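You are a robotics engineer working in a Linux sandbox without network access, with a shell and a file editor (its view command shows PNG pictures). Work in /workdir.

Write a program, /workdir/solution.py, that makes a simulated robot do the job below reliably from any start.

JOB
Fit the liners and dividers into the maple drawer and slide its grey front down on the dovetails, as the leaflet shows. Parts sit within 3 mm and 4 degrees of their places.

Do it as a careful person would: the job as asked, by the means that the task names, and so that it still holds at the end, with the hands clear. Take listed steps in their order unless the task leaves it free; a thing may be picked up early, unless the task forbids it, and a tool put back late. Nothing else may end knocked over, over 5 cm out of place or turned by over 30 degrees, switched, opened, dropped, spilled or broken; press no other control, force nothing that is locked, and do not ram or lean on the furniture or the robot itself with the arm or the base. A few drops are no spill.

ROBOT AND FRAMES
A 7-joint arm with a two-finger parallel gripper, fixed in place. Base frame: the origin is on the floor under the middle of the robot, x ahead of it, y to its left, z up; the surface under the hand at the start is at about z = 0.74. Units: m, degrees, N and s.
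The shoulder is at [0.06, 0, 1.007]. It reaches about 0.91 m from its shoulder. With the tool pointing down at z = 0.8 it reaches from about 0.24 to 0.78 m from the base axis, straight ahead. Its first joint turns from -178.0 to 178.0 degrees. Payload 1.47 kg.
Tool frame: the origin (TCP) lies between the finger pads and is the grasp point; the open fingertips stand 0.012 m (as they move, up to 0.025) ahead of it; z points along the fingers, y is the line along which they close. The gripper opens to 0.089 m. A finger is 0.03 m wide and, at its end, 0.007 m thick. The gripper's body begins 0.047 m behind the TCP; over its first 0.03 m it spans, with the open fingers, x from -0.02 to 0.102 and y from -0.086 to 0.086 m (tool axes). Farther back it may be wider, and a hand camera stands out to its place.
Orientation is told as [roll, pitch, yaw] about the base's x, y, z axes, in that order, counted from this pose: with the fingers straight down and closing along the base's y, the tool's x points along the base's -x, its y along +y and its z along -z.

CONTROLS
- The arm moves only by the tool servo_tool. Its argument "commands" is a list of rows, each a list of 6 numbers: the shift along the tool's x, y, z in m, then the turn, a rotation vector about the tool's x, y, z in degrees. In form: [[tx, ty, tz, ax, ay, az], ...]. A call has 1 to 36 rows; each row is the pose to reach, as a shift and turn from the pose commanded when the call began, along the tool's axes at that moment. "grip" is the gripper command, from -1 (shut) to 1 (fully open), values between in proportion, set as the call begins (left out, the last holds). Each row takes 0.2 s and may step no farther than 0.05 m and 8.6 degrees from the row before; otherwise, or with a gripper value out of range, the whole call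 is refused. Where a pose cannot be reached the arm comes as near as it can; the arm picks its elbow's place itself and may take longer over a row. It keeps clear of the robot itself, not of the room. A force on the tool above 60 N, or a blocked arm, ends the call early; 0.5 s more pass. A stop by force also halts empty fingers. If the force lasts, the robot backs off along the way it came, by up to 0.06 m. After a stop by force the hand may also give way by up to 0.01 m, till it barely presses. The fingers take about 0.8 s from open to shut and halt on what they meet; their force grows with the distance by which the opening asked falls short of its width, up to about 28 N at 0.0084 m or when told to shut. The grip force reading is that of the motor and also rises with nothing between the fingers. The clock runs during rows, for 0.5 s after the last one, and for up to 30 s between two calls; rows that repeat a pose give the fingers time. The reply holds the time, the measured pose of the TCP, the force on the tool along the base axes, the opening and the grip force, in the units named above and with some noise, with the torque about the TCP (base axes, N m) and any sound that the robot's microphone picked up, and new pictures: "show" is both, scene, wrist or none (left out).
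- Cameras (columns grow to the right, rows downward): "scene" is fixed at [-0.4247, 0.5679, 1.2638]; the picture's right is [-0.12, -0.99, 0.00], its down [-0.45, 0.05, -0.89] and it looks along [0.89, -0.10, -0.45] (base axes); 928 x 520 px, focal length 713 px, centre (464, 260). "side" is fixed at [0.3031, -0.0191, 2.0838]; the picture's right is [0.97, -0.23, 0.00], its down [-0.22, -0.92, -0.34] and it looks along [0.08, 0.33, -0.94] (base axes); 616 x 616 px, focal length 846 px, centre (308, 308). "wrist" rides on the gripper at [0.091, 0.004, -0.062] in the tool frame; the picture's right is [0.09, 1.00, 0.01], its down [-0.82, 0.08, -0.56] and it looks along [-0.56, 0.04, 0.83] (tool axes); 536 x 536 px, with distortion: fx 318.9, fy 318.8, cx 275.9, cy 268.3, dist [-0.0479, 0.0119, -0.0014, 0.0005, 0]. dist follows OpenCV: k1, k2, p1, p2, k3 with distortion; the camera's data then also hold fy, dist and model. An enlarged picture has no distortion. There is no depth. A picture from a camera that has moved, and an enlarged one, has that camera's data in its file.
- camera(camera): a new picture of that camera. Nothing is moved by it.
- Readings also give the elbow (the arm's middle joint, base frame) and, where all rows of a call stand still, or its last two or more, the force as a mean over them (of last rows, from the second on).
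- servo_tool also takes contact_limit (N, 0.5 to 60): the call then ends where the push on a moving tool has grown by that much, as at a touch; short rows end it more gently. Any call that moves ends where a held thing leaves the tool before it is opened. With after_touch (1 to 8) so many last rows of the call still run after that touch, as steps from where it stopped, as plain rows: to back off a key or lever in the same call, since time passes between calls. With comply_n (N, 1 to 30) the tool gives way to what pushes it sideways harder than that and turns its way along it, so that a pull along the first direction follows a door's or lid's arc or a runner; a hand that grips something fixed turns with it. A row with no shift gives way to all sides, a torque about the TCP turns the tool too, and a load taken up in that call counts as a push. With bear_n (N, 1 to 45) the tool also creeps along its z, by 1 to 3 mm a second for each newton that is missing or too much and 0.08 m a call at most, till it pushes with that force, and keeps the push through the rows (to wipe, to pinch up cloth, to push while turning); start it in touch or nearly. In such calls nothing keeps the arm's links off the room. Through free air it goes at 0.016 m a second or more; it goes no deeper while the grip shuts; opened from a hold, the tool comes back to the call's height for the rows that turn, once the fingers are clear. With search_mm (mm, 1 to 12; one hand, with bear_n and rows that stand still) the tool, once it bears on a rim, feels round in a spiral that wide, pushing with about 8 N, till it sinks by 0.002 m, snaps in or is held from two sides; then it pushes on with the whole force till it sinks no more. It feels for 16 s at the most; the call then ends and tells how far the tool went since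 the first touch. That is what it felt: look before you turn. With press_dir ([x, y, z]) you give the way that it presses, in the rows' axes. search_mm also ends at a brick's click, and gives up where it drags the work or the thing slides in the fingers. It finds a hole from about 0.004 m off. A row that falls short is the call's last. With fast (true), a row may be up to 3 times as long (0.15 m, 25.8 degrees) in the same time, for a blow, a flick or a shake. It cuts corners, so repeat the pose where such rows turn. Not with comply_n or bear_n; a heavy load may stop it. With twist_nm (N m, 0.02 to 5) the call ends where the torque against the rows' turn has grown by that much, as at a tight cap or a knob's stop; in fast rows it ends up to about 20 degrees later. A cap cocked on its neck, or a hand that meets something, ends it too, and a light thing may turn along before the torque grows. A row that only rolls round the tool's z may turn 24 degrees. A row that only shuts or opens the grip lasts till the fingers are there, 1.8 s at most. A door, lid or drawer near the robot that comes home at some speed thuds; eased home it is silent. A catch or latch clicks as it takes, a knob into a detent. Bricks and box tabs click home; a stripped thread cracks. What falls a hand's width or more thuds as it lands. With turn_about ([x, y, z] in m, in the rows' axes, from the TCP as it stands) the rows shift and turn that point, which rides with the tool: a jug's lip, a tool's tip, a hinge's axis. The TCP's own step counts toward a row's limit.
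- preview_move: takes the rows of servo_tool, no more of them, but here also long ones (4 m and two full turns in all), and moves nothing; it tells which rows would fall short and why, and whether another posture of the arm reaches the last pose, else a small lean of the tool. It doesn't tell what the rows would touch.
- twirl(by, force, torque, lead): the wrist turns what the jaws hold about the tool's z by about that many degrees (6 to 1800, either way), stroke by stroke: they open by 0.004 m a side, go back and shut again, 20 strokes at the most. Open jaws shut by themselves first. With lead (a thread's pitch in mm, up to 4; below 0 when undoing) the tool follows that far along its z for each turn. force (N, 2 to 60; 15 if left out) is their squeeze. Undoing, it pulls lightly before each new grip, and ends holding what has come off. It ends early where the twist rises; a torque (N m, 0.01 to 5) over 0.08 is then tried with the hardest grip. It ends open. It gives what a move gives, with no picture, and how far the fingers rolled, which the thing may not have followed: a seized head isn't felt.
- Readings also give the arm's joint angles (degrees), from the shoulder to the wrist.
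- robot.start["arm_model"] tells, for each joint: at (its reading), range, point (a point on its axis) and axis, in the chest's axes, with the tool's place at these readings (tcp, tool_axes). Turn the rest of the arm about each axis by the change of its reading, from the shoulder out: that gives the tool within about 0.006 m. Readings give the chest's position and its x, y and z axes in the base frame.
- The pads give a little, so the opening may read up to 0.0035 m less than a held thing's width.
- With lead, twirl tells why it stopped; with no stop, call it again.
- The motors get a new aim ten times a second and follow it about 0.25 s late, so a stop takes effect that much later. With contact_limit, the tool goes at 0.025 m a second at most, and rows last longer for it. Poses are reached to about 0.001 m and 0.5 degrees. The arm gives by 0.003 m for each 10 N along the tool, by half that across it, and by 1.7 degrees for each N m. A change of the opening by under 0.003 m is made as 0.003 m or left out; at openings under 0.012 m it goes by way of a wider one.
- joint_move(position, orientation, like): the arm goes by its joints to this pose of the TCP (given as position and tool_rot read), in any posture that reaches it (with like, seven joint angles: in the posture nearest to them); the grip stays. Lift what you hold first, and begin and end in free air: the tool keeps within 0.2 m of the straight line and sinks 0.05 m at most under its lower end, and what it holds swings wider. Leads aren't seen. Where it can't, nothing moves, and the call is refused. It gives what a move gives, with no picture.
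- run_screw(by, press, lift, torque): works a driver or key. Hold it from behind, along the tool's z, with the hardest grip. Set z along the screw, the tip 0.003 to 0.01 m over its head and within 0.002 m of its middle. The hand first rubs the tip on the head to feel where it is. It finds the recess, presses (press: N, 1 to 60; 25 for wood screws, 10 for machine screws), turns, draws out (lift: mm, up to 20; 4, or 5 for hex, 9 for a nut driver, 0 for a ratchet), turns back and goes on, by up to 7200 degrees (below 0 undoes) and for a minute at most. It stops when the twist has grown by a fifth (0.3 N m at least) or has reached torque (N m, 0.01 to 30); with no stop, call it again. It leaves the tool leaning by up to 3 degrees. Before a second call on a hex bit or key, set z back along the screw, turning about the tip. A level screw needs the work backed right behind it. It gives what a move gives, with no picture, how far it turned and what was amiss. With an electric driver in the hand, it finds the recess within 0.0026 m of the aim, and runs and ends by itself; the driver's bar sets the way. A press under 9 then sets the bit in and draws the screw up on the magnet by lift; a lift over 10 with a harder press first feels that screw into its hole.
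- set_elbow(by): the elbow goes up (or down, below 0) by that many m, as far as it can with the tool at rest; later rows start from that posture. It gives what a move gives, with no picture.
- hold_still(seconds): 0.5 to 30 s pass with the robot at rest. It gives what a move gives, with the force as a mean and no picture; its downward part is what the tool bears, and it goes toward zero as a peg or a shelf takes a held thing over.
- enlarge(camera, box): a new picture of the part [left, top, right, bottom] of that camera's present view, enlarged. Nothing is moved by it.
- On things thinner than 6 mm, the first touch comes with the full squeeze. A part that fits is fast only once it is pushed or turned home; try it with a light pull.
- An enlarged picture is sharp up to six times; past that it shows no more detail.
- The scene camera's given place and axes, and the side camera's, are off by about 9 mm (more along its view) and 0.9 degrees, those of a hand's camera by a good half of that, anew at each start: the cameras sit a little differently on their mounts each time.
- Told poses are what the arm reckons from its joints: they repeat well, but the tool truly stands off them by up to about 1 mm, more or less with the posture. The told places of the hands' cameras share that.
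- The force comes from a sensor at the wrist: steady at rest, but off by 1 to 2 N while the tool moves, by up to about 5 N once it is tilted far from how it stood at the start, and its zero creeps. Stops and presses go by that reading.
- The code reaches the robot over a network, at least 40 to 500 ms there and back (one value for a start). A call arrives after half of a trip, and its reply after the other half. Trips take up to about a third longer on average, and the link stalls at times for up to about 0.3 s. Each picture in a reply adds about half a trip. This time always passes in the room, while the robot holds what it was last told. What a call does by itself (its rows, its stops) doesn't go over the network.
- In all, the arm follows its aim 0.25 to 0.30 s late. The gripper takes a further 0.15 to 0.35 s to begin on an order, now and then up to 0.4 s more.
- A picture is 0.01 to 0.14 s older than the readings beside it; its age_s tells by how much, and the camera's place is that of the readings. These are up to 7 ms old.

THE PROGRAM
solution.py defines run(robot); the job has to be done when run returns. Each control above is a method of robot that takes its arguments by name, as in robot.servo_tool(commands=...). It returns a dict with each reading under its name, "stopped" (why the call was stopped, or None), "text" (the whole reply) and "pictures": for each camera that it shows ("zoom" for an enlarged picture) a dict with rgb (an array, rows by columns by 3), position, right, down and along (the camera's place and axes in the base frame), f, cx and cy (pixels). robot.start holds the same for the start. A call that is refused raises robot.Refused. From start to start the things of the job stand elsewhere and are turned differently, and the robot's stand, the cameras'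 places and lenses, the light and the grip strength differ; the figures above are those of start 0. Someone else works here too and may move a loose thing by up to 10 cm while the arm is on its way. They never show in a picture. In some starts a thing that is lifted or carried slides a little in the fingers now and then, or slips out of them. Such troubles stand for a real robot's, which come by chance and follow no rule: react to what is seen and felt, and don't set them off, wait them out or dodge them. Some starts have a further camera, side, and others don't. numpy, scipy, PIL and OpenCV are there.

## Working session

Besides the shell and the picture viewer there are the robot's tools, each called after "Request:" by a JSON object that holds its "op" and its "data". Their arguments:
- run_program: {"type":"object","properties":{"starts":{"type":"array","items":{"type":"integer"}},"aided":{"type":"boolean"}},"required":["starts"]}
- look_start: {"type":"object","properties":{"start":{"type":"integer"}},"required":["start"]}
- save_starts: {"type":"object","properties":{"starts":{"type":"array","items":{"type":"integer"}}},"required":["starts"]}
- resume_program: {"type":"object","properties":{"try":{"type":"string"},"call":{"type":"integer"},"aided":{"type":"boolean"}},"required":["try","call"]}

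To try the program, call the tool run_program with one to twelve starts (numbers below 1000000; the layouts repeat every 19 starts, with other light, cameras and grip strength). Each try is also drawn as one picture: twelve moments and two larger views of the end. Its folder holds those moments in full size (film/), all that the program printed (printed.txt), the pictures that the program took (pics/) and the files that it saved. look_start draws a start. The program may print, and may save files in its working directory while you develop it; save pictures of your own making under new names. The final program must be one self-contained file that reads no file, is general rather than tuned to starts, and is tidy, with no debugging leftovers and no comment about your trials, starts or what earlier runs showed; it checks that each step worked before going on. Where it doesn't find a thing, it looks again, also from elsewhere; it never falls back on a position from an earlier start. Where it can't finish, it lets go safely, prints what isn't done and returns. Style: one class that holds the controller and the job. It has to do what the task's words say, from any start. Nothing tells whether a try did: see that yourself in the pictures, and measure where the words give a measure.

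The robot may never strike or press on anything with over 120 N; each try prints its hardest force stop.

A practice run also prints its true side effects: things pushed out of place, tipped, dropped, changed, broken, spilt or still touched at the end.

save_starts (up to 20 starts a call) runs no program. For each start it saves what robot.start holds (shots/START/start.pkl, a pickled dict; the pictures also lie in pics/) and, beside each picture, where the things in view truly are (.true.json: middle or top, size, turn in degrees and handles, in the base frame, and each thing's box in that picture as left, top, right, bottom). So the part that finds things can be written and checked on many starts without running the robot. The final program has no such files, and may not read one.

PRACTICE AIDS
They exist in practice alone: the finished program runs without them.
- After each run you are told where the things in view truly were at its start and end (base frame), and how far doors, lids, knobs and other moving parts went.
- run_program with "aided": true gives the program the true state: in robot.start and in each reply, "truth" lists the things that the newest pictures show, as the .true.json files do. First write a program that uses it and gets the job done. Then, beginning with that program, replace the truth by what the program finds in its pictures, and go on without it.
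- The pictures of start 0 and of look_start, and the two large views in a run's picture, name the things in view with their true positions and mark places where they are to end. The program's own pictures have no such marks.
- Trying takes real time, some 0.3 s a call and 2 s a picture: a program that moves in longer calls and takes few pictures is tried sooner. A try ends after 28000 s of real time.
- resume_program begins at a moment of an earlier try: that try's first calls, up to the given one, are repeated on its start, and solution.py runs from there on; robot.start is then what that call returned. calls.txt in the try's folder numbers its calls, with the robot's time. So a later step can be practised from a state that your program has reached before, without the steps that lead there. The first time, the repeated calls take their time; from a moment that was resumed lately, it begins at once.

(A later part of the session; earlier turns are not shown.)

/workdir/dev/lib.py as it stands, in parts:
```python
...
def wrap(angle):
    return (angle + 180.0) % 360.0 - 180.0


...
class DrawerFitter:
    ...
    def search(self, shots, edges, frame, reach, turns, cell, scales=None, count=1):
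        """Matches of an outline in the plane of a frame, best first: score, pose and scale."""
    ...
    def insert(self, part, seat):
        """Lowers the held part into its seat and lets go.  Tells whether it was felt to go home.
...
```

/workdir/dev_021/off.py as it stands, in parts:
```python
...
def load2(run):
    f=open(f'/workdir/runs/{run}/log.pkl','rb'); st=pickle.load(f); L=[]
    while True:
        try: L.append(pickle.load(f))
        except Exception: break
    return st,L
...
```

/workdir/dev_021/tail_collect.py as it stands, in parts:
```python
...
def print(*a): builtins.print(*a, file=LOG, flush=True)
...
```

```bash
cd /workdir; cat > dev/bystanders.py <<'EOF'
import sys,re; sys.path.insert(0,'/workdir/dev')
from off import *
for r in sorted(glob.glob('/workdir/runs/*')):
    run=r.split('/')[-1]
    if not re.search(sys.argv[1],run): continue
    try: st,L=load2(run)
    except Exception: continue
    known=[]; out=[]; sw=[]; prev=st
    for n,(t,c,k,rep,s) in enumerate(L):
        for th in (rep or {}).get('truth') or []:
            if re.search('liner|divider|drawer front|shell',th['name']) or 'centre' not in th: continue
            p=np.array(th['centre'])*1000
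            m=[q for q in known if q[0]==th['name'] and norm(q[1]-p)<200 and abs(wrap(q[2]-th.get('yaw',0)))<60]
            if not m: known.append([th['name'],p,th.get('yaw',0)]); continue
            q=min(m,key=lambda q:norm(q[1]-p))
            if norm(q[1]-p)>1.9: out.append('%s %.0f #%d %s'%(th['name'],norm(q[1]-p),n,t[-22:])); q[1]=p
        if c=='joint_move' and rep: sw.append((n,t,prev['joint angles'],rep['joint angles'],s))
        if rep and 'joint angles' in rep: prev=rep
    st=dict(st); st['pictures']={'wrist':st['pictures']['wrist']}
    pickle.dump((st,sw,[q for q in known if 'leaflet' in q[0]]),open(f'/tmp/sw_{run}.pkl','wb'))
    if out: print(run,len(out),'; '.join(out)[:200])
EOF
python3 dev/bystanders.py '^(015|016|017|020|022)' | head -n 30
```

```text
015_start19 108 black lead plug 34 #31 survey/go_to_see/swing; black lead plug 34 #32 survey/snap/rows; black lead plug 34 #32 survey/snap/rows; black lead plug 34 #33 survey/zoom; black lead plug 34 #33 survey/zoom;
015_start20 30 black lead plug 99 #284 ick/sight/travel/swing; black lead plug 99 #285 sight/travel/move/rows; black lead plug 99 #285 sight/travel/move/rows; black lead plug 99 #286 t/pick/sight/snap/rows; black le
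015_start21 12 black lead plug 76 #309 fit/pick/move/rows; black lead plug 76 #310 fit/pick/feel/rows; black lead plug 76 #310 fit/pick/feel/rows; black lead plug 76 #311 t/pick/lower/move/rows; black lead plug 76 #
015_start22 18 black lead plug 39 #367 ick/sight/travel/swing; black lead plug 39 #368 sight/travel/move/rows; black lead plug 39 #368 sight/travel/move/rows; black lead plug 39 #369 t/pick/sight/snap/rows; black le
015_start23 82 black lead plug 45 #31 survey/go_to_see/swing; black lead plug 45 #32 survey/snap/rows; black lead plug 45 #32 survey/snap/rows; black lead plug 45 #33 survey/zoom; black lead plug 45 #33 survey/zoom;
015_start24 12 black lead plug 78 #290 fit/pick/move/rows; black lead plug 78 #291 fit/pick/feel/rows; black lead plug 78 #291 fit/pick/feel/rows; black lead plug 78 #292 t/pick/lower/move/rows; black lead plug 78 #
015_start25 56 black lead plug 89 #32 survey/snap/rows; black lead plug 89 #33 survey/zoom; black lead plug 89 #33 survey/zoom; black lead plug 89 #34 survey/go_to_see/swing; black lead plug 89 #34 survey/go_to_see/
015_start26 70 black lead plug 54 #31 survey/go_to_see/swing; black lead plug 54 #32 survey/snap/rows; black lead plug 54 #32 survey/snap/rows; black lead plug 54 #33 survey/zoom; black lead plug 54 #33 survey/zoom;
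015_start27 13 black lead plug 67 #293 fit/pick/move/rows; black lead plug 67 #294 fit/pick/feel/rows; black lead plug 67 #294 fit/pick/feel/rows; black lead plug 67 #295 t/pick/lower/move/rows; black lead plug 67 #
015_start28 58 black lead plug 86 #32 survey/snap/rows; black lead plug 86 #33 survey/zoom; black lead plug 86 #33 survey/zoom; black lead plug 86 #34 survey/go_to_see/swing; black lead plug 123 #149 fit/pick/move/r
016_start0 65 black lead plug 34 #31 survey/go_to_see/swing; black lead plug 34 #32 n/run/survey/snap/rows; black lead plug 34 #32 n/run/survey/snap/rows; black lead plug 34 #33 run/run/survey/zoom; black lead plug
016_start1 44 black lead plug 76 #34 survey/go_to_see/swing; black lead plug 76 #35 n/run/survey/snap/rows; black lead plug 76 #35 n/run/survey/snap/rows; black lead plug 76 #36 run/run/survey/zoom; black lead plug
016_start12 26 black lead plug 88 #296 l/pick/sight/snap/rows; black lead plug 88 #297 install/pick/move/rows; black lead plug 88 #297 install/pick/move/rows; black lead plug 88 #298 l/pick/poise/feel/rows; black le
016_start13 120 black lead plug 110 #37 survey/go_to_see/swing; black lead plug 110 #38 n/run/survey/snap/rows; black lead plug 110 #38 n/run/survey/snap/rows; black lead plug 110 #39 run/run/survey/zoom; black lead 
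016_start14 12 black lead plug 119 #275 install/pick/move/rows; black lead plug 119 #276 l/pick/poise/feel/rows; black lead plug 119 #276 l/pick/poise/feel/rows; black lead plug 119 #277 l/pick/lower/move/rows; blac
016_start15 66 black lead plug 69 #31 survey/go_to_see/swing; black lead plug 69 #32 n/run/survey/snap/rows; black lead plug 69 #32 n/run/survey/snap/rows; black lead plug 69 #33 run/run/survey/zoom; black lead plug
016_start16 55 black lead plug 90 #34 survey/go_to_see/swing; black lead plug 90 #35 n/run/survey/snap/rows; black lead plug 90 #35 n/run/survey/snap/rows; black lead plug 90 #36 run/run/survey/zoom; black lead plug
016_start17 32 black lead plug 82 #34 survey/go_to_see/swing; black lead plug 82 #35 n/run/survey/snap/rows; black lead plug 82 #288 ick/sight/travel/swing; black lead plug 82 #289 sight/travel/move/rows; black lead
016_start2 18 black lead plug 84 #305 ick/sight/travel/swing; black lead plug 84 #306 sight/travel/move/rows; black lead plug 84 #306 sight/travel/move/rows; black lead plug 84 #307 l/pick/sight/snap/rows; black le
016_start3 20 black lead plug 41 #454 ick/sight/travel/swing; black lead plug 41 #455 sight/travel/move/rows; black lead plug 41 #455 sight/travel/move/rows; black lead plug 41 #456 l/pick/sight/snap/rows; black le
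016_start4 42 black lead plug 45 #232 sight/travel/move/rows; black lead plug 45 #233 l/pick/sight/snap/rows; black lead plug 45 #233 l/pick/sight/snap/rows; black lead plug 45 #234 install/pick/move/rows; black le
017_start0 102 black lead plug 34 #31 /views/go_to_see/swing; black lead plug 34 #32 survey/views/snap/rows; black lead plug 34 #32 survey/views/snap/rows; black lead plug 34 #33 /run/survey/views/zoom; black lead p
017_start13 262 black lead plug 110 #31 /views/go_to_see/swing; black lead plug 110 #32 survey/views/snap/rows; black lead plug 110 #32 survey/views/snap/rows; black lead plug 110 #33 /run/survey/views/zoom; black le
017_start18 14 black lead plug 102 #288 l/pick/sight/snap/rows; black lead plug 102 #289 install/pick/move/rows; black lead plug 102 #289 install/pick/move/rows; black lead plug 102 #290 l/pick/poise/feel/rows; blac
017_start31 18 black lead plug 97 #284 ick/sight/travel/swing; black lead plug 97 #285 sight/travel/move/rows; black lead plug 97 #285 sight/travel/move/rows; black lead plug 97 #286 l/pick/sight/snap/rows; black le
017_start32 102 black lead plug 108 #34 /views/go_to_see/swing; black lead plug 108 #35 survey/views/snap/rows; black lead plug 108 #35 survey/views/snap/rows; black lead plug 108 #36 /run/survey/views/zoom; black le
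017_start33 12 black lead plug 121 #296 install/pick/move/rows; black lead plug 121 #297 l/pick/poise/feel/rows; black lead plug 121 #297 l/pick/poise/feel/rows; black lead plug 121 #298 l/pick/lower/move/rows; blac
017_start34 76 black lead plug 51 #34 /views/go_to_see/swing; black lead plug 51 #34 /views/go_to_see/swing; black lead plug 51 #35 survey/views/snap/rows; black lead plug 51 #35 survey/views/snap/rows; black lead p
017_start36 36 black lead plug 82 #34 /views/go_to_see/swing; black lead plug 82 #35 survey/views/snap/rows; black lead plug 82 #35 survey/views/snap/rows; black lead plug 82 #36 /run/survey/views/zoom; black lead p
017_start37 18 black lead plug 103 #270 ick/sight/travel/swing; black lead plug 103 #271 sight/travel/move/rows; black lead plug 103 #271 sight/travel/move/rows; black lead plug 103 #272 l/pick/sight/snap/rows; blacException ignored on flushing sys.stdout:
BrokenPipeError: [Errno 32] Broken pipe
```

```bash
cd /workdir && ls dev && wc -l dev/p*.py && cat dev/p1_motion.py
```

```text
base.py
build.sh
bystanders.py
cal0.py
ed.py
endcheck.py
falls.py
final.sh
hunts.py
hunts2.py
inhand.py
leaflets.pkl
lib.py
meas.py
mont.py
moved.py
off.py
p0_head.py
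p1_motion.py
p2_vision.py
p3_survey.py
p4_job.py
p5_stray.py
p6_run.py
pecks.py
rle.py
same.py
slips.py
smoke.py
spy.py
states.py
t2.py
t3.py
t_all.py
t_cache.py
t_hunt.py
t_nudge.py
t_plain.py
t_plan.py
t_plan2.py
t_reach.py
t_replay.py
t_room.py
t_spot.py
t_survey.py
t_why.py
tail_a.py
tail_b.py
tail_collect.py
tail_drop.py
tail_run.py
util.py
v_all.py
v_hunt.py
v_sec.py
v_spot.py
x5.npy
  270 dev/p0_head.py
  142 dev/p1_motion.py
  218 dev/p2_vision.py
  237 dev/p3_survey.py
  388 dev/p4_job.py
  452 dev/p5_stray.py
  100 dev/p6_run.py
   22 dev/pecks.py
 1829 total


class DrawerFitter:
    """The controller and the job."""

    def __init__(self, robot):
        self.robot = robot
        self.arm = {key: np.array(value) for key, value in robot.start["arm_model"].items()}
        self.chest = np.eye(4)
        self.chest[:3, :3] = np.transpose(robot.start["chest axes"])
        self.chest[:3, 3] = 1000 * np.array(robot.start["chest position"])
        self.read(robot.start)
        self.aim = self.tool
        # The hand camera's told seat on the tool, and how its true seat differs.
        self.lens = self.describe(robot.start["pictures"]["wrist"])
        self.mounts = [inv(self.tool) @ self.lens.told]
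        self.mount = self.mounts[0]
        self.correction = np.eye(4)
        self.calibrated = False
        # The kit.  The headroom is what a board that stands on its end adds to its height.
        self.scale, self.headroom = 1.0, 0.0
        self.shell = self.bench = self.leaflet = self.last_seen = None
        self.parts = []
        # The pose of the held part in the tool's frame, and its width between the fingers.
        self.held = self.width = None

    # Moving

    def read(self, reply):
        """Takes the readings from a reply."""
        self.reply = reply
        self.tool = shift(*(1000 * np.array(reply["position"])))
        self.tool[:3, :3] = Rotation.from_euler("xyz", reply["tool_rot"], degrees=True).as_matrix()
        self.tool = self.tool @ TOOL_DOWN
        self.joints = np.array(reply["joint angles"])
        self.opening = 1000 * reply["opening"]
        self.wrench = np.r_[reply.get("mean force", reply["contact_force"]), reply["ft_torque"]]

    def forward(self, joints):
        """The tool's pose at these joint angles, and how it changes with each of them."""
        pose, points, axes = self.chest, [], []
        for point, axis, angle in zip(1000 * self.arm["point"], self.arm["axis"],
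                                      joints - self.arm["at"]):
            points.append(apply(pose, point))
            axes.append(pose[:3, :3] @ axis)
            pose = pose @ shift(*point) @ turn(*(axis * angle)) @ shift(*-point)
        tool = shift(*(1000 * self.arm["tcp"]))
        tool[:3, :3] = self.arm["tool_axes"].T
        pose = pose @ tool
        return pose, np.c_[np.radians(np.cross(axes, pose[:3, 3] - points)), axes].T

    def posture(self, pose):
        """Elbow-up joint angles for a pose, and how awkward they are (over 100: unusable)."""
        shoulder = apply(self.chest, 1000 * self.arm["point"][0])
        bearing = heading(apply(pose, [0, 0, -250]) - shoulder)
        roll = wrap(bearing - heading(pose[:3, 1]) - 90)
        low, high = self.arm["range"][:, 0] + 3, self.arm["range"][:, 1] - 3
        joints, free = np.array([bearing, 10, 0, 100, 0, 70, roll]), [0, 1, 3, 4, 5, 6]
        for _ in range(25):
            reached, jacobian = self.forward(joints)
            miss = np.r_[pose[:3, 3] - reached[:3, 3], untwist(pose @ inv(reached))[3:]]
            if np.abs(miss).max() < 0.05:
                break
            step = np.linalg.lstsq(jacobian[:, free], miss, rcond=1e-3)[0]
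            joints[free] += step * min(1.0, 25 / np.abs(step).max())
        joints[6] = wrap(joints[6])
        beyond = np.abs(joints - np.clip(joints, low, high)).max()
        folded, stretched = max(0, joints[3] - 140), max(0, 45 - joints[3])
        awkward = (folded / 2.5) ** 2 + (stretched / 3) ** 2 + (abs(joints[6]) / 90) ** 4
        awkward += (max(0, 15 - joints[5]) / 2) ** 2 + (abs(joints[4]) / 80) ** 4
        return joints, awkward + 200 * (beyond > 0) + 200 * (np.abs(miss).max() > 0.5)

    def rows(self, poses, rest=1, **options):
        """Servos through poses and notes the commanded one.  Tells whether the tool got there."""
        commands = [untwist(inv(self.aim) @ pose) / [1000, 1000, 1000, 1, 1, 1] for pose in poses]
        commands = [row.tolist() for row in commands + commands[-1:] * rest]
        self.read(self.robot.servo_tool(commands=commands, **options))
        arrived = not self.reply["stopped"] and "out of reach" not in self.reply["text"]
        if arrived:
            self.aim = poses[-1]
        elif "row's line" in (self.reply["stopped"] or ""):
            line = [a @ twist(untwist(inv(a) @ b) * k / 20)
                    for a, b in zip([self.aim] + poses, poses) for k in range(21)]
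            self.aim = min(line, key=lambda pose: norm((pose - self.tool)[:3, 3]))
        else:
            self.aim = self.tool
        self.check_hold()
        return arrived

    def check_hold(self):
        if self.held is not None and self.opening < self.width / 2:
            self.held, self.last_seen = None, self.tool
            raise RuntimeError("it slipped out of the fingers")

    def move(self, *poses, step=30.0, **options):
        """Goes in straight lines through poses, by at most step in a row."""
        path = [self.aim]
        for pose in poses:
            begin = path[-1]
            six = untwist(inv(begin) @ pose)
            count = int(max(norm(six[:3]) / step, norm(six[3:]) / 7) + 0.999)
            path += [begin @ twist(six * k / count) for k in range(1, count + 1)]
        return all(self.rows(path[k:k + 30], **options) for k in range(1, len(path), 30))

    def swing(self, pose):
        """Goes through free air by the joints, into the elbow-up posture."""
        angles = Rotation.from_matrix((pose @ TOOL_DOWN)[:3, :3]).as_euler("xyz", degrees=True)
        try:
            self.read(self.robot.joint_move(position=(pose[:3, 3] / 1000).tolist(),
                                            orientation=angles.tolist(),
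                                            like=self.posture(pose)[0].tolist()))
        except self.robot.Refused:
            return False
        self.aim = self.tool if self.reply["stopped"] else pose
        self.check_hold()
        return not self.reply["stopped"]

        self.rows([self.aim], grip=grip(opening))

    def easiest(self, poses):
        """Of several tool poses, the one that the arm takes most easily from where it is."""
        def effort(pose):
            joints, awkward = self.posture(pose)
            return awkward + np.abs(joints - self.joints).max() / 60
        return min(poses, key=effort)

    def viewpoint(self, place, bearing, lean=0.0):
        """The tool pose with the camera at a place, standing out toward a bearing."""
        pose = turn(z=bearing + 180) @ TOOL_DOWN @ turn(y=lean)
        return shift(*(place - apply(pose, self.mount[:3, 3]))) @ pose

    def by_leaflet(self, points, spare):
        """Which points lie in or close to the leaflet, which stands like a tent."""
        x, y, z = np.moveaxis(apply(inv(self.leaflet), points), -1, 0)
        depth, width, height = LEAFLET
        behind = x > z * depth / height - spare
        return behind & (np.abs(y) < width / 2 + 3 * spare) & (z < height + spare)

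    def near_leaflet(self, pose):
        """Whether the hand would come close to the leaflet."""
        return self.leaflet is not None and self.by_leaflet(apply(pose, hand(20)), 15).any()
```

```bash
cd /workdir && cat dev/p0_head.py && cat dev/bystanders.py
```

```text
"""Fits the liners and dividers into the drawer shell and slides its front on.

The hand camera is calibrated on the shell's rim.  It then finds the racked parts, which are told
apart by their grooves.  Each part is lowered into its seat by feel and checked by sight.  A part
that has slipped or was moved is searched for and stood on a rack again.

Lengths are in mm and angles in degrees.  A pose is a 4 x 4 matrix.  A part's frame lies in the
middle of its top edge, x along it and z up.  The shell's frame lies in the middle of its rim,
with y toward its back.  All of the kit shares one scale, which is measured.
"""
from contextlib import suppress
from functools import cache
from itertools import combinations, islice, product
from types import SimpleNamespace

import cv2
import numpy as np
from numpy.linalg import inv, norm
from scipy.ndimage import gaussian_filter1d
from scipy.optimize import least_squares, linear_sum_assignment
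from scipy.spatial.transform import Rotation
from scipy.special import expit

# About how high the bench is.  It only guides the first look.
TABLE = 740.0

# The kit at scale 1.
SHELL_X, SHELL_Y, SHELL_HEIGHT, WALL = 129.85, 119.25, 61.5, 11.2
RACK, POST = 6.0, 17.0  # Heights of a rack's plate, and of the posts on it.
INNER_X, INNER_Y = SHELL_X - WALL, SHELL_Y - WALL
THICK, HEIGHT, SUNK = 9.5, 48.0, 3.5
GROOVE, GROOVE_DEPTH, ROW, LANE = 10.5, 3.0, 50.1, 56.85
SIZES = {
    "side liner": (214.6, THICK, HEIGHT),
    "end liner": (216.2, THICK, HEIGHT),
    "long divider": (200.6, THICK, HEIGHT),
    "cross divider": (221.6, THICK, HEIGHT),
    "short divider": (52.0, THICK, HEIGHT),
    "front": (293.0, 18.0, 101.3),
}
HANDLE = (25.0, -30.5, -50.6)  # Half its length, and its y and z on the front.
LEAFLET = (134.0, 420.0, 265.0)  # Depth from its foot to its ridge, width and height.
BOARDS = 2 * ["side liner"] + 2 * ["end liner"] + 3 * ["long divider"] + ["cross divider"]
# Where a divider's notches may be, either way round, and whether in its top (1) or bottom (-1).
NOTCHES = {"long divider": ((-ROW, ROW), 1), "cross divider": ((-LANE, 0, LANE), -1)}

# The shell and the racks as blocks that are mirrored in x and y: from and to x, from and to y, top.
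SHELL_BLOCKS = ((0, SHELL_X, 0, SHELL_Y, -HEIGHT - SUNK), (INNER_X, SHELL_X, 0, SHELL_Y, 0),
                (0, SHELL_X, INNER_Y, SHELL_Y, 0), (SHELL_X, SHELL_X + 4, 0, 100, -22))
RACK_BLOCKS = {
    "board": ((0, 96, 0, 19.5, 0), (69.5, 84.5, 6, 19.5, POST)),
    "short divider": ((0, 160, 0, 30, 0), (0, 160, 6, 16, 16)),
    "front": ((0, 96, 0, 30, 0), (69.5, 84.5, 10, 23, POST)),
}
# Height maps, and the number of directions and least contrast of a picture's straight edges.
MAP_SIZE, MAP_CELL = 800, 1.5
DIRECTIONS, CONTRAST = 18, 0.14

# The leaflet's steps: the kind of part, and its x, y and heading in the shell.
STEPS = (
    ("side liner", THICK / 2 - INNER_X, 0, -90), ("side liner", INNER_X - THICK / 2, 0, 90),
    ("end liner", 0, THICK / 2 - INNER_Y, 0), ("end liner", 0, INNER_Y - THICK / 2, 180),
    ("long divider", -LANE, 0, 90), ("long divider", 0, 0, 90), ("long divider", LANE, 0, 90),
    ("cross divider", 0, ROW, 0),
    ("short divider", -1.5 * LANE, 0, 0), ("short divider", -0.5 * LANE, -ROW, 0),
    ("short divider", 0.5 * LANE, 0, 0), ("short divider", 1.5 * LANE, -ROW, 0),
    ("front", 0, -SHELL_Y - 9.6, 0),
)

# The hand.
TOOL_DOWN = np.diag([-1.0, 1.0, -1.0, 1.0])
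FINGERTIP, FULL_OPENING = 25.0, 88.7
# Half width, thickness, top and bottom of the boxes that enclose a finger.
FINGER_BOXES = ((16, 7, -17, 25), (9, 14, -17, 17), (15, 19, -50, -15), (9, 55, -50, -28))
# Low and high corners of the boxes that enclose the body with the camera, and the wrist.
BODY_BOXES = (((-22, -64, -95), (115, 64, -47)), ((-58, -50, -290), (58, 50, -77)))
# Carrying heights above the rim, and how far the fingers draw back from a hold.
LOW, HIGH, BACK = 140.0, 290.0, 38.0
# Views round the shell: the camera's bearing, its place (outward, across, up) and its lean.
CIRCLE = ((0, 90, 0, 440, 5), (125, 90, 0, 290, 0), (85, 10, 0, 290, 30), (45, 95, 20, 270, 0),
          (0, 60, 0, 210, 12), (-45, 95, -20, 270, 0), (-85, 10, 0, 290, 30), (-125, 90, 0, 290, 0))
# The camera's places round a stray part.
AROUND = ((60, 70, 240), (-60, 70, 240), (-60, -70, 240), (60, -70, 240))


def shift(x=0.0, y=0.0, z=0.0):
    pose = np.eye(4)
    pose[:3, 3] = x, y, z
    return pose


def turn(x=0.0, y=0.0, z=0.0):
    """The pose of a rotation vector."""
    pose = np.eye(4)
    pose[:3, :3] = cv2.Rodrigues(np.radians([x, y, z], dtype=float))[0]
    return pose


def twist(six):
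    """The pose of a shift and a rotation vector."""
    return shift(*six[:3]) @ turn(*six[3:6])


def untwist(pose):
    """The shift and rotation vector of a pose."""
    return np.r_[pose[:3, 3], Rotation.from_matrix(pose[:3, :3]).as_rotvec(degrees=True)]


def apply(pose, points):
    return np.asarray(points, float) @ pose[:3, :3].T + pose[:3, 3]


def unit(vectors):
    return vectors / norm(vectors, axis=-1, keepdims=True)


def heading(vector):
    return np.degrees(np.arctan2(vector[1], vector[0]))


def wrap(angle):
    return (angle + 180.0) % 360.0 - 180.0


def level(pose):
    """The same place and heading, without any lean."""
    return shift(*pose[:3, 3]) @ turn(z=heading(pose[:3, 0]))


def tilt(tool):
    """How far a tool pose leans from pointing straight down."""
    return np.degrees(np.arccos(np.clip(-tool[2, 2], -1, 1)))


def plumb(tool):
    """A tool pose turned the shortest way to point straight down."""
    axis = np.cross(tool[2, :3], [0, 0, 1])
    return tool @ turn(*(axis * tilt(tool) / max(norm(axis), 1e-9)))


def grip(opening):
    """The gripper command for an opening."""
    return float(2 * opening / FULL_OPENING - 1)


def sides(corners, z=0.0):
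    """The edges of a polygon, as pairs of points.  Wood lies to the left of an edge."""
    points = np.c_[np.array(corners, float), np.full(len(corners), z)]
    return np.stack([points, np.roll(points, -1, axis=0)], axis=1)


def rectangle(x, y):
    return [(-x, -y), (x, -y), (x, y), (-x, y)]


def lattice(x, y):
    """Points spread over a rectangle."""
    return np.array([(u * x, v * y, 0.0) for u, v in product(np.linspace(-1, 1, 7), repeat=2)])


def rim_edges():
    return np.concatenate([sides(rectangle(SHELL_X, SHELL_Y)),
                           sides(rectangle(INNER_X, INNER_Y)[::-1])])


def outline(kind):
    """The edges of a part's top.  A liner's grooves face +y; a long divider's notch is at +x."""
    x, y = SIZES[kind][0] / 2, SIZES[kind][1] / 2

    def grooves(places, face):
        floor = face - np.sign(face) * GROOVE_DEPTH
        return [(at + side * GROOVE / 2, depth) for at in places
                for side, depth in ((-1, face), (-1, floor), (1, floor), (1, face))]

    if kind == "long divider":
        near, far = ROW - GROOVE / 2, ROW + GROOVE / 2
        body = ([(-x, -y)] + grooves((-ROW, 0), -y) + [(near, -y), (near, y)]
                + grooves((-ROW, 0), y)[::-1] + [(-x, y)])
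        return np.concatenate([sides(body), sides([(far, -y), (x, -y), (x, y), (far, y)])])
    places = {"side liner": (-ROW, 0, ROW), "end liner": (-LANE, 0, LANE)}.get(kind, ())
    return sides([(-x, -y), (x, -y), (x, y)] + grooves(places, y)[::-1] + [(-x, y)])


def prism(edges, height):
    """All edges of a body that has this outline on top."""
    foot = edges - (0, 0, height)
    return np.concatenate([edges, foot, np.stack([edges[:, 0], foot[:, 0]], axis=1)])


def inner_lines(edges):
    """Lines on the plain wood beside the long edges."""
    along = edges[:, 1] - edges[:, 0]
    length = norm(along, axis=1, keepdims=True)
    inward, trim = np.cross([0, 0, THICK / 2], along / length), 3 * along / length
    lines = np.stack([edges[:, 0] + inward + trim, edges[:, 1] + inward - trim], axis=1)
    return lines[length[:, 0] > 20]


def chop(edges, longest, margin):
    """Edges cut into short pieces that stay clear of the corners."""
    pieces = []
    for a, b in edges:
        length = norm(b - a)
        trim = min(margin / length, 0.25)
        stops = np.linspace(trim, 1 - trim, int(np.ceil(length / longest)) + 1)
        points = a + stops[:, None] * (b - a)
        pieces.append(np.stack([points[:-1], points[1:]], axis=1))
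    return np.concatenate(pieces)


@cache
def wire_frame(kind):
    """Pieces of a part's edges, about its middle."""
    x, y, z = np.array(SIZES[kind]) / 2
    edges = [((-x, v * y, w * z), (x, v * y, w * z)) for v, w in product((1, -1), repeat=2)]
    ends = np.concatenate([sides(rectangle(y, z), end)[..., [2, 0, 1]] for end in (x, -x)])
    return np.concatenate([chop(np.array(edges), x / 5 + 8, 0), chop(ends, 16, 0)])


@cache
def hand(opening):
    """Points that fill the hand, in the tool's frame.  The fingers draw back as they open."""
    back = 55 - np.sqrt(55 ** 2 - (opening / 2 - 8.5) ** 2)
    boxes = [(low, high, 8 + (high[2] - low[2]) / 10) for low, high in BODY_BOXES]
    boxes += [((-x, side * opening / 2, top - back), (x, side * (opening / 2 + y), tip - back), 8)
              for x, y, top, tip in FINGER_BOXES for side in (1, -1)]
    grids = ([np.linspace(a, b, int(abs(b - a) / gap + 1.99)) for a, b in zip(low, high)]
             for low, high, gap in boxes)
    return np.array([point for grid in grids for point in product(*grid)])


def ranked(options):
    """Tuples that begin with a score, the highest first."""
    return sorted(options, key=lambda option: -option[0])


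def best_apart(scores, places, gap, count):
    """The indices of the best scores whose places lie a gap apart."""
    order, chosen = np.argsort(-scores), []
    while len(order) and len(chosen) < count:
        chosen.append(order[0])
        order = order[norm(places[order] - places[order[0]], axis=1) > gap]
    return chosen


def pixels(shot, points):
    """Where points in the camera's frame lie in its picture."""
    depth = np.maximum(points[..., 2], 1e-3)
    x, y = np.clip(points[..., 0] / depth, -2, 2), np.clip(points[..., 1] / depth, -2, 2)
    k1, k2, p1, p2, k3 = shot.dist
    r2 = np.minimum(x * x + y * y, 3.0)
    gain = 1 + r2 * (k1 + r2 * (k2 + r2 * k3))
    u = x * gain + 2 * p1 * x * y + p2 * (r2 + 2 * x * x)
    v = y * gain + p1 * (r2 + 2 * y * y) + 2 * p2 * x * y
    return np.stack([u, v], axis=-1) * shot.focal + shot.centre


def rays_through(shot, spots):
    """The rays, in the camera's frame, through spots of its picture."""
    flat = ((spots - shot.centre) / shot.focal).reshape(-1, 1, 2)
    flat = cv2.undistortPoints(flat, np.eye(3), shot.dist).reshape(spots.shape)
    return np.concatenate([flat, np.ones_like(flat[..., :1])], axis=-1)


def ray_hits(origin, rays, low, high, longest=np.inf):
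    """Which rays pass through a box that lies along the axes."""
    rays = np.where(np.abs(rays) < 1e-9, 1e-9, rays)
    a, b = (np.asarray(low) - origin) / rays, (np.asarray(high) - origin) / rays
    enter, leave = np.minimum(a, b).max(axis=-1), np.maximum(a, b).min(axis=-1)
    return (enter < leave) & (leave > 0) & (enter < longest)
import sys,re; sys.path.insert(0,'/workdir/dev')
from off import *
for r in sorted(glob.glob('/workdir/runs/*')):
    run=r.split('/')[-1]
    if not re.search(sys.argv[1],run): continue
    try: st,L=load2(run)
    except Exception: continue
    known=[]; out=[]; sw=[]; prev=st
    for n,(t,c,k,rep,s) in enumerate(L):
        for th in (rep or {}).get('truth') or []:
            if re.search('liner|divider|drawer front|shell',th['name']) or 'centre' not in th: continue
            p=np.array(th['centre'])*1000
            m=[q for q in known if q[0]==th['name'] and norm(q[1]-p)<200 and abs(wrap(q[2]-th.get('yaw',0)))<60]
            if not m: known.append([th['name'],p,th.get('yaw',0)]); continue
            q=min(m,key=lambda q:norm(q[1]-p))
            if norm(q[1]-p)>1.9: out.append('%s %.0f #%d %s'%(th['name'],norm(q[1]-p),n,t[-22:])); q[1]=p
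        if c=='joint_move' and rep: sw.append((n,t,prev['joint angles'],rep['joint angles'],s))
        if rep and 'joint angles' in rep: prev=rep
    st=dict(st); st['pictures']={'wrist':st['pictures']['wrist']}
    pickle.dump((st,sw,[q for q in known if 'leaflet' in q[0]]),open(f'/tmp/sw_{run}.pkl','wb'))
    if out: print(run,len(out),'; '.join(out)[:200])
```

```bash
cd /workdir && cat dev/p4_job.py
```

```text
    # Going about

    def overhead(self, pose, height):
        """The pose at a height above the rim, moved toward easier reach if need be.

        High up, where its load has room to swing, the tool points straight down.
        """
        pose = plumb(pose) if height > LOW else pose
        pose = shift(z=self.shell[2, 3] + height - pose[2, 3]) @ pose
        outward = unit(np.r_[pose[:2, 3], 0])
        step = shift(*(8 * np.sign(520 - pose[:3, 3] @ outward) * outward))
        for _ in range(12):
            if self.posture(pose)[1] < 40:
                break
            pose = step @ pose
        return pose

    def lifted(self, pose):
        """The pose straight above at which the hand and a board in it are clear of the kit."""
        return shift(z=max(self.shell[2, 3] + 85 - pose[2, 3], 0)) @ pose

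    def rise(self, height=LOW):
        """Goes up to a carrying height."""
        if self.aim[2, 3] < self.shell[2, 3] + height - 5:
            self.move(self.lifted(self.aim), self.overhead(self.aim, height))

    def travel(self, pose, height=LOW, **options):
        """Goes over, at a carrying height, to a pose that lies above the kit, or nearly there."""
        self.rise(height)
        if self.swing(self.overhead(pose, height)):
            if not (self.move(self.lifted(pose), pose, **options) or self.reply["stopped"]):
                self.move(pose)
            if not self.reply["stopped"] and norm((self.aim - pose)[:3, 3]) < 20:
                return
        raise RuntimeError("the arm could not get there")

    def feel(self, pose):
        """Goes to a nearby pose and gives the force and torque at rest there."""
        self.rows([pose], rest=2)
        return self.wrench

    def poise(self, pose):
        """Like feel, in free air, where the tool must stand at its aim."""
        self.feel(pose)
        if norm((self.tool - pose)[:3, 3]) > 1.6:
            self.aim = self.tool
            self.feel(pose)
        return self.wrench

    def lower(self, floor, zero, limit, pace):
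        """Sinks to a height, or till the tool bears more than limit, and tells whether it does."""
        creep = 0
        for _ in range(80):
            if self.aim[2, 3] < floor + 0.01:
                return False
            if creep:
                self.feel(shift(z=-0.4) @ self.aim)
                creep -= 1
            else:
                below = shift(z=-min(self.aim[2, 3] - floor, 30 * pace)) @ self.aim
                creep = 0 if self.move(below, step=pace, rest=0, contact_limit=limit) else 4
            print('     z %.1f' % (self.tool[2, 3] - floor), creep, (self.wrench - zero)[:3] @ self.tool[:3, :3], (self.wrench - zero)[3:] @ self.tool[:3, :3])  # DBG
            if self.wrench[2] - zero[2] > 0.8 * limit:
                return True
        raise RuntimeError("the arm could not get down there")

    # Watching the drawer

    def fitted(self):
        return [part for part in self.parts if part.seat is not None]

    @staticmethod
    def free_edges(part):
        """The edges of a fitted part that neither a wall nor another part abuts."""
        edges = outline(part.kind)
        middle = edges.mean(axis=1)
        free = (np.abs(middle[:, 0]) < SIZES[part.kind][0] / 2 - 1) | (part.kind == "front")
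        return edges[free & ((middle[:, 1] > 0) | ("liner" not in part.kind))]

    def drawer_edges(self):
        """The edges of the rim and of the fitted parts, in the shell's frame at scale 1."""
        edges = [apply(part.seat, self.free_edges(part) * self.scale) / self.scale
                 for part in self.fitted()]
        return np.concatenate([rim_edges()] + edges)

    def watch_shell(self):
        """Measures where the shell stands, looking farther if it was moved.  Gives the shots."""
        rim = rim_edges()
        for height in (380, 450, None):
            shots = self.views(self.shell, [(0, 0, 250)], (133, 127))
            shell, agree = self.refine(shots, rim, self.shell, (3, 3, 0, 0, 0, 2), (4, 2, 1.2))
            print('inspect', untwist(inv(self.shell) @ shell)[[0, 1, 5]], round(agree, 2))  # DBG
            if agree > 0.75:
                self.shell = shell
                return shots
            if height:
                shots = shots[:1] + self.views(self.shell, [(0, 0, height)], (240, 230))[:1]
                pose = self.search(shots, rim, self.shell, 130, np.arange(-42, 43, 2), 2.0)[0][1]
                self.shell = self.search(shots, rim, pose, 16, np.arange(-2, 2.1, 0.5), 1.0)[0][1]
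        raise RuntimeError("the shell was not seen where it had been")

    def inspect(self):
        """Measures where the fitted parts stand in the shell, and notes which are in place."""
        shots = self.watch_shell()
        for part in self.fitted():
            pose, agree = self.refine(shots, self.free_edges(part), self.shell @ part.seat,
                                      (1, 1, 0, 0, 0, 0.5))
            part.seat = inv(self.shell) @ pose
            offset = untwist(inv(part.planned) @ part.seat)
            part.in_place = agree > 0.88 and np.abs(offset).max() < 1.8
            print('   ', part.kind, offset[[0, 1, 5]], round(agree, 2))  # DBG

    def seat_for(self, kind, planned):
        """The planned seat, moved as the parts have moved whose grooves hold it."""
        crossings = []
        for part in self.fitted():
            other = inv(planned) @ part.planned
            reach = self.half(kind)[0] + THICK, self.half(part.kind)[0]
            if abs(other[1, 0]) > 0.9 and (np.abs(other[:2, 3]) < reach).all():
                point = [other[0, 3], 0, 0]
                moved = apply(inv(planned) @ part.seat @ inv(other), point) - point
                crossings.append((point[0], *moved[:2]))
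        if not crossings:
            return planned
        at, along, across = np.transpose(crossings)
        slope = np.polyfit(at, across, 1)[0]
        x, y = ((values.max() + values.min()) / 2 for values in (along, across - slope * at))
        return planned @ shift(x, y) @ turn(z=np.degrees(slope))

    # Taking a part

    def crowded(self, pose):
        """On which side of a board (1, -1 or 0 for none) the tall front leaves the hand no room."""
        x, y, _ = (inv(pose) @ self.parts[-1].pose)[:3, 3]
        return int(np.sign(y)) if 10 < abs(y) < 65 and abs(x) < 190 else 0

    def choose(self, kind, seat):
        """A loose part of this kind, the tool's pose on it, and its seat the better way round."""
        offset = LANE / 2 * self.scale if kind == "cross divider" else 0
        flips = (0, 180) if kind in ("cross divider", "short divider") else (0,)
        seats, options = [seat @ turn(z=flip) for flip in flips], []
        for part in self.parts:
            if part.kind != kind or part.seat is not None:
                continue
            crowded = abs(self.crowded(part.pose))
            depth, leans = (11, (0,)) if crowded else (28, (0, 10, 20))
            for way, goal, lean in product((0, 180), seats, leans):
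                hold = (turn(z=way) @ TOOL_DOWN @ shift(offset, 0, depth / 2) @ turn(y=lean)
                        @ shift(z=depth / 2 - FINGERTIP))
                ends = part.pose @ hold, self.shell @ goal @ hold
                poses = [shift(z=up) @ pose for pose in ends for up in (0, 80)]
                cost = sum(self.posture(pose)[1] for pose in poses + [self.lookout(part, hold)])
                options.append((cost + 2 * lean + 1000 * crowded, part, hold, goal))
        return min(options, key=lambda option: option[0])[1:]

    def locate(self, part):
        """Looks whether a part stands upright about where it was, and notes its pose."""
        half, edges = self.half(part.kind)[0], outline(part.kind)
        away = self.crowded(part.pose)
        spots = [(way * 35, way * 10 - 15 * away if away else way * 30, 220) for way in (1, -1)]
        shots = self.views(part.pose, spots, (half + 35, 25))
        ways = (0,) if part.kind == "front" else (0, 180)
        turns = np.add.outer(ways, np.linspace(-1, 1, 7) * np.degrees(1.5 / half)).ravel()
        score, pose, _ = self.search(shots, edges, part.pose, (40, 3), turns, 0.5)[0]
        pose, agree = self.refine(shots, edges, pose, (2, 2, 0, 0, 0, 2), (1.5, 1.0))
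        print(' locate', untwist(inv(part.pose) @ pose)[[0, 1, 2, 5]], round(score, 2), round(agree, 2))  # DBG
        if score + agree > 1.3:
            part.pose, part.astray = pose, False
        return not part.astray

    def lookout(self, part, hold):
        """A tool pose much like the hold, with the camera close above an end of the part."""
        half, bearing = self.half(part.kind)[0], heading((part.pose @ hold)[:3, 0])
        end, options = np.sign(hold[0, 0]) * (half - 10) if half > 50 else 0, []
        for side, lean in product((1, -1), (18, 12, 6)):
            pose = self.viewpoint(apply(part.pose, [side * end, 0, 140]), bearing, lean)
            cost = self.posture(pose)[1] - lean / 2 - 5 * side + 100 * self.near_leaflet(pose)
            options.append((cost, pose))
        return min(options, key=lambda option: option[0])[1]

    def sight(self, part, hold):
        """Measures from close by where along its slot a part stands."""
        half, flank, _ = self.half(part.kind)
        self.travel(self.lookout(part, hold), grip=grip(2 * flank + 8))
        shot = self.snap()
        eye = (inv(part.pose) @ shot.told)[0, 3]
        ends = np.array([[(x, y - 1.6, 0), (x, y + 1.6, 0)] for x in (-half, half)
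                         for y in (-2.4, -0.8, 0.8, 2.4) if abs(x - eye) < 50])
        pose, agree = self.refine([shot], outline(part.kind), part.pose, (0, 2, 0, 0, 0, 1))
        y = untwist(inv(part.pose) @ pose)[[1, 5]]  # DBG
        pose, found = self.refine([shot], ends / self.scale, pose, (2, 0, 0, 0, 0, 0), (2.5, 1.2))
        print(' end 0', untwist(inv(part.pose) @ pose)[0].round(2), round(found, 2), 'y', y, round(agree, 2))  # DBG
        if agree < 0.4 or found < 0.3:
            raise RuntimeError("it no longer stood where it had been seen")
        return part.pose @ shift((inv(part.pose) @ pose)[0, 3])

    def pick(self, part, hold):
        """Lifts a part out of its slot.  One beside the front is first tipped away from it."""
        part.astray, self.last_seen = True, part.pose
        pose = upright = self.sight(part, hold)
        self.move(shift(z=45) @ pose @ hold)
        zero, side = self.poise(self.aim), self.crowded(pose)
        if side:
            pose = upright @ shift(y=-side) @ turn(x=8 * side)
            self.move(shift(z=18) @ pose @ hold)
            self.move(shift(z=7) @ pose @ hold, step=1.5, rest=0, contact_limit=5)
            pose = upright @ shift(y=-5 * side) @ turn(x=8 * side)
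            self.move(shift(z=7) @ pose @ hold, step=1)
        if self.lower((pose @ hold)[2, 3], zero, 2, 0.5 if side else 3):
            self.feel(shift(z=1.5) @ self.aim)
        self.clasp(pose, 2 * self.half(part.kind)[1])
        print(' shut', self.opening, self.reply['grasp_force'], self.wrench - zero, untwist(self.held @ hold)[:3])  # DBG
        drawn, lifted = pose @ shift(z=25), upright @ shift(0, -9 * side, 55)
        self.move(drawn @ inv(self.held), lifted @ inv(self.held), step=4)

    def clasp(self, pose, width):
        """Shuts the fingers on a part of this width that has this pose."""
        self.rows([self.aim], rest=3, grip=-1)
        if abs(self.opening - width) > 3:
            print(' clasp', self.opening, width)  # DBG
            self.let_go()
            raise RuntimeError("the fingers did not get hold of it")
        x, _, z = (inv(self.aim) @ self.tool)[:3, 3]
        self.held = shift(-x, 0, -z) @ inv(self.aim) @ pose
        self.width = self.opening

    def let_go(self):
        """Opens the fingers a little and draws them back."""
        self.held, self.last_seen = None, self.tool
        self.set_grip(self.opening + 6)
        self.move(self.aim @ shift(z=-BACK), step=12)

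    def set_down(self, pose, height=LOW):
        """Stands the held part at a pose, or on whatever it meets on the way down."""
        tool = pose @ inv(self.held)
        self.travel(shift(z=60) @ tool, height)
        self.lower(tool[2, 3] - 8, self.poise(self.aim), 3.5, 1.5)
        print(' set down', (self.tool - tool)[:3, 3])  # DBG
        self.let_go()
        self.move(shift(z=50) @ self.aim)
        self.rise(height)

    def put_back(self, part):
        """Stands the held part in its slot, or in another if the hand has no room there."""
        if self.crowded(part.pose):
            top = shift(z=2 * self.half(part.kind)[2]) @ inv(self.held)
            tools = [slot @ turn(z=way) @ top for slot in self.free_slots(part) for way in (0, 180)]
            part.pose = self.easiest(tools) @ self.held
        self.set_down(part.pose)

    # Fitting a part

    def square_up(self, seat):
        """Presses a divider that is held off its middle onto the others, so that it is level."""
        rest = self.shell @ shift(0, -18, HEIGHT * self.scale) @ seat @ inv(self.held)
        self.travel(shift(z=32) @ rest)
        self.lower(rest[2, 3] - 5, self.poise(self.aim), 7, 1.5)
        print(' square', self.tool[2, 3] - rest[2, 3], self.wrench)  # DBG
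        self.move(shift(z=28) @ rest)

    def align(self, part):
        """The shell's pose as the camera sees it from the arm's present posture."""
        shot = self.snap()
        screens = [(part.kind, shift(z=-slid) @ shot.tool @ self.held) for slid in (0, 20)]
        shell, agree = self.refine([shot], self.drawer_edges(), self.shell, (2, 2, 0, 0, 0, 1),
                                   (3.0, 2.0, 1.2), screens)
        print(' align', untwist(inv(self.shell) @ shell)[[0, 1, 2, 5]], round(agree, 2), self.opening)  # DBG
        if agree < 0.7:
            raise RuntimeError("the shell no longer stood where it had been seen")
        return shell

    def bring(self, part, seat, entry):
        """Takes the held part above its seat.  Gives the seat's pose as it is seen from there."""
        aside = {"front": 0, "short divider": 0, "cross divider": 10}.get(part.kind, 32)
        above = self.shell @ seat @ shift(aside * np.sign(self.held[0, 0]), 0, entry + 28)
        if part.kind == "cross divider":
            self.square_up(seat)
            self.move(above @ inv(self.held))
        else:
            self.travel(above @ inv(self.held))
        return self.align(part) @ seat

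    @staticmethod
    def passes(kind, offsets, at):
        """The chance that a part clears its gap at this share of its half length.

        An offset says how far it is off the gap: along, across, and at its ends by its skew.
        """
        along, across, skew = np.moveaxis(offsets, -1, 0)
        along = along * np.sign(at) if abs(at) > 0.7 and kind in BOARDS else np.abs(along)
        return expit((0.8 - along) / 0.15) * expit((0.7 - np.abs(across + at * skew)) / 0.15)

    def insert(self, part, seat):
        """Lowers the held part into its seat and lets go.  Tells whether it was felt to go home.

        Where it catches, the likeliest place of the gap that is not yet ruled out is tried next.
        """
        kind, half = part.kind, self.half(part.kind)[0]
        entry = {"front": SHELL_HEIGHT, "side liner": HEIGHT + SUNK}.get(kind, HEIGHT) * self.scale
        pace = 0.8 if kind == "cross divider" else 1.5
        frame = self.bring(part, seat, entry)

        def tool(up, along=0.0, across=0.0, skew=0.0):
            pose = frame @ shift(along, across, up) @ turn(z=np.degrees(skew / half))
            return pose @ inv(self.held)

        zero = self.poise(tool(entry + 26))
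        rng = np.random.default_rng(0)
        gaps = rng.normal(size=(3000, 3)) * (1.3, 1, half / 250)
        gaps *= rng.choice([0.4, 0.4, 1.0], (len(gaps), 1))
        belief = np.ones(len(gaps))
        for _ in range(20 if kind == "front" else 10):
            bears = (self.lower(tool(entry - 7)[2, 3], zero, 0.9, 0.6)
                     or self.lower(tool(-5)[2, 3], zero, 2.5, pace))
            x, y, up, _, _, yaw = untwist(inv(frame) @ self.tool @ self.held)
            print('  try %.2f %.2f %.2f up %.1f' % (x, y, yaw, up), bears, self.opening)  # DBG
            if up < 20:
                self.let_go()
                return bears and up < 1.5
            load = self.wrench - zero
            lever = 1000 * (load[3:] @ frame[:3, 1]) / max(load[2], 0.1)
            caught_at = np.clip((inv(self.held)[0, 3] - lever) / half, -1, 1)
            belief *= 1 - 0.95 * self.passes(kind, (x, y, np.radians(yaw) * half) - gaps, caught_at)
            trials = gaps[rng.choice(len(gaps), 150, p=belief / belief.sum()), None]
            chances = self.passes(kind, trials - gaps, -1) * self.passes(kind, trials - gaps, 1)
            best = trials[np.argmax(chances @ belief), 0]
            self.rows(2 * [shift(z=3) @ self.aim] + [tool(up + 2.5, *best)])
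        raise RuntimeError("it would not go in")

    def push_home(self, seat):
        """Slides a standing liner against its wall with the fingers' edges, low down."""
        foot = self.shell @ seat @ shift(0, THICK / 2 * self.scale, -HEIGHT * self.scale)
        face = foot @ shift(0, 16, FINGERTIP - 1)
        home = self.easiest([face @ turn(z=way) @ TOOL_DOWN for way in (90, -90)])

        def tool(gap):
            return shift(*(gap * face[:3, 1])) @ home

        self.travel(shift(z=80) @ tool(26), grip=grip(60))
        if not self.move(tool(26), step=4, rest=0, contact_limit=6):
            raise RuntimeError("something lay in the fingers' way")
        self.move(tool(2), tool(0), tool(-1.5), step=2)
        self.move(tool(8), step=4)

    def press_home(self, part, seat):
        """Presses with shut fingers where a part's top belongs.  Tells whether it is there."""
        x = LANE / 2 * self.scale if part.kind == "cross divider" else 0
        top = self.shell @ seat @ shift(x, 5 if "liner" in part.kind else 0)
        tool = self.easiest([top @ shift(z=FINGERTIP) @ turn(z=way) @ TOOL_DOWN
                             for way in (0, 180)])
        self.travel(shift(z=70) @ tool, grip=-0.97)
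        zero = self.poise(self.aim)
        if self.lower(tool[2, 3] - 5, zero, 1.5, 1.5) and self.tool[2, 3] < tool[2, 3] + 22:
            self.lower(tool[2, 3] - 6, zero, 7, 0.6)
        print(' press', self.tool[2, 3] - tool[2, 3], self.wrench - zero)  # DBG
        return -2.5 < self.tool[2, 3] - tool[2, 3] < 1.5

    def install(self, part, hold, planned):
        """Takes a part from its rack to its seat."""
        seat, liner = self.seat_for(part.kind, planned), "liner" in part.kind
        print('==', part.kind, untwist(inv(planned) @ seat)[[0, 1, 5]], 'from', untwist(inv(self.bench) @ part.pose)[[0, 1, 2, 5]], 't', self.reply['time'])  # DBG
        self.pick(part, hold)
        try:
            down = self.insert(part, seat @ shift(y=19 * liner))
        except RuntimeError:
            over_seat = norm((self.tool - self.shell @ seat)[:2, 3]) < 45
            if self.held is not None or not over_seat:
                raise
            down = False
        if liner:
            self.push_home(planned)
        if not (down or self.press_home(part, seat)):
            raise RuntimeError("it did not sit down in its seat")
        part.seat, part.planned, part.astray = seat, planned, False

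    def confirm(self, parts):
        """Checks that these parts sit in their places: by sight, and if in doubt, by touch."""
        self.inspect()
        for part in [part for part in parts if not part.in_place]:
            liner = "liner" in part.kind
            if liner:
                self.push_home(part.planned)
            if not self.press_home(part, part.planned):
                part.seat, part.astray, self.last_seen = None, True, self.tool
                raise RuntimeError(f"a {part.kind} was not in its seat")
            if liner:
                self.inspect()
```

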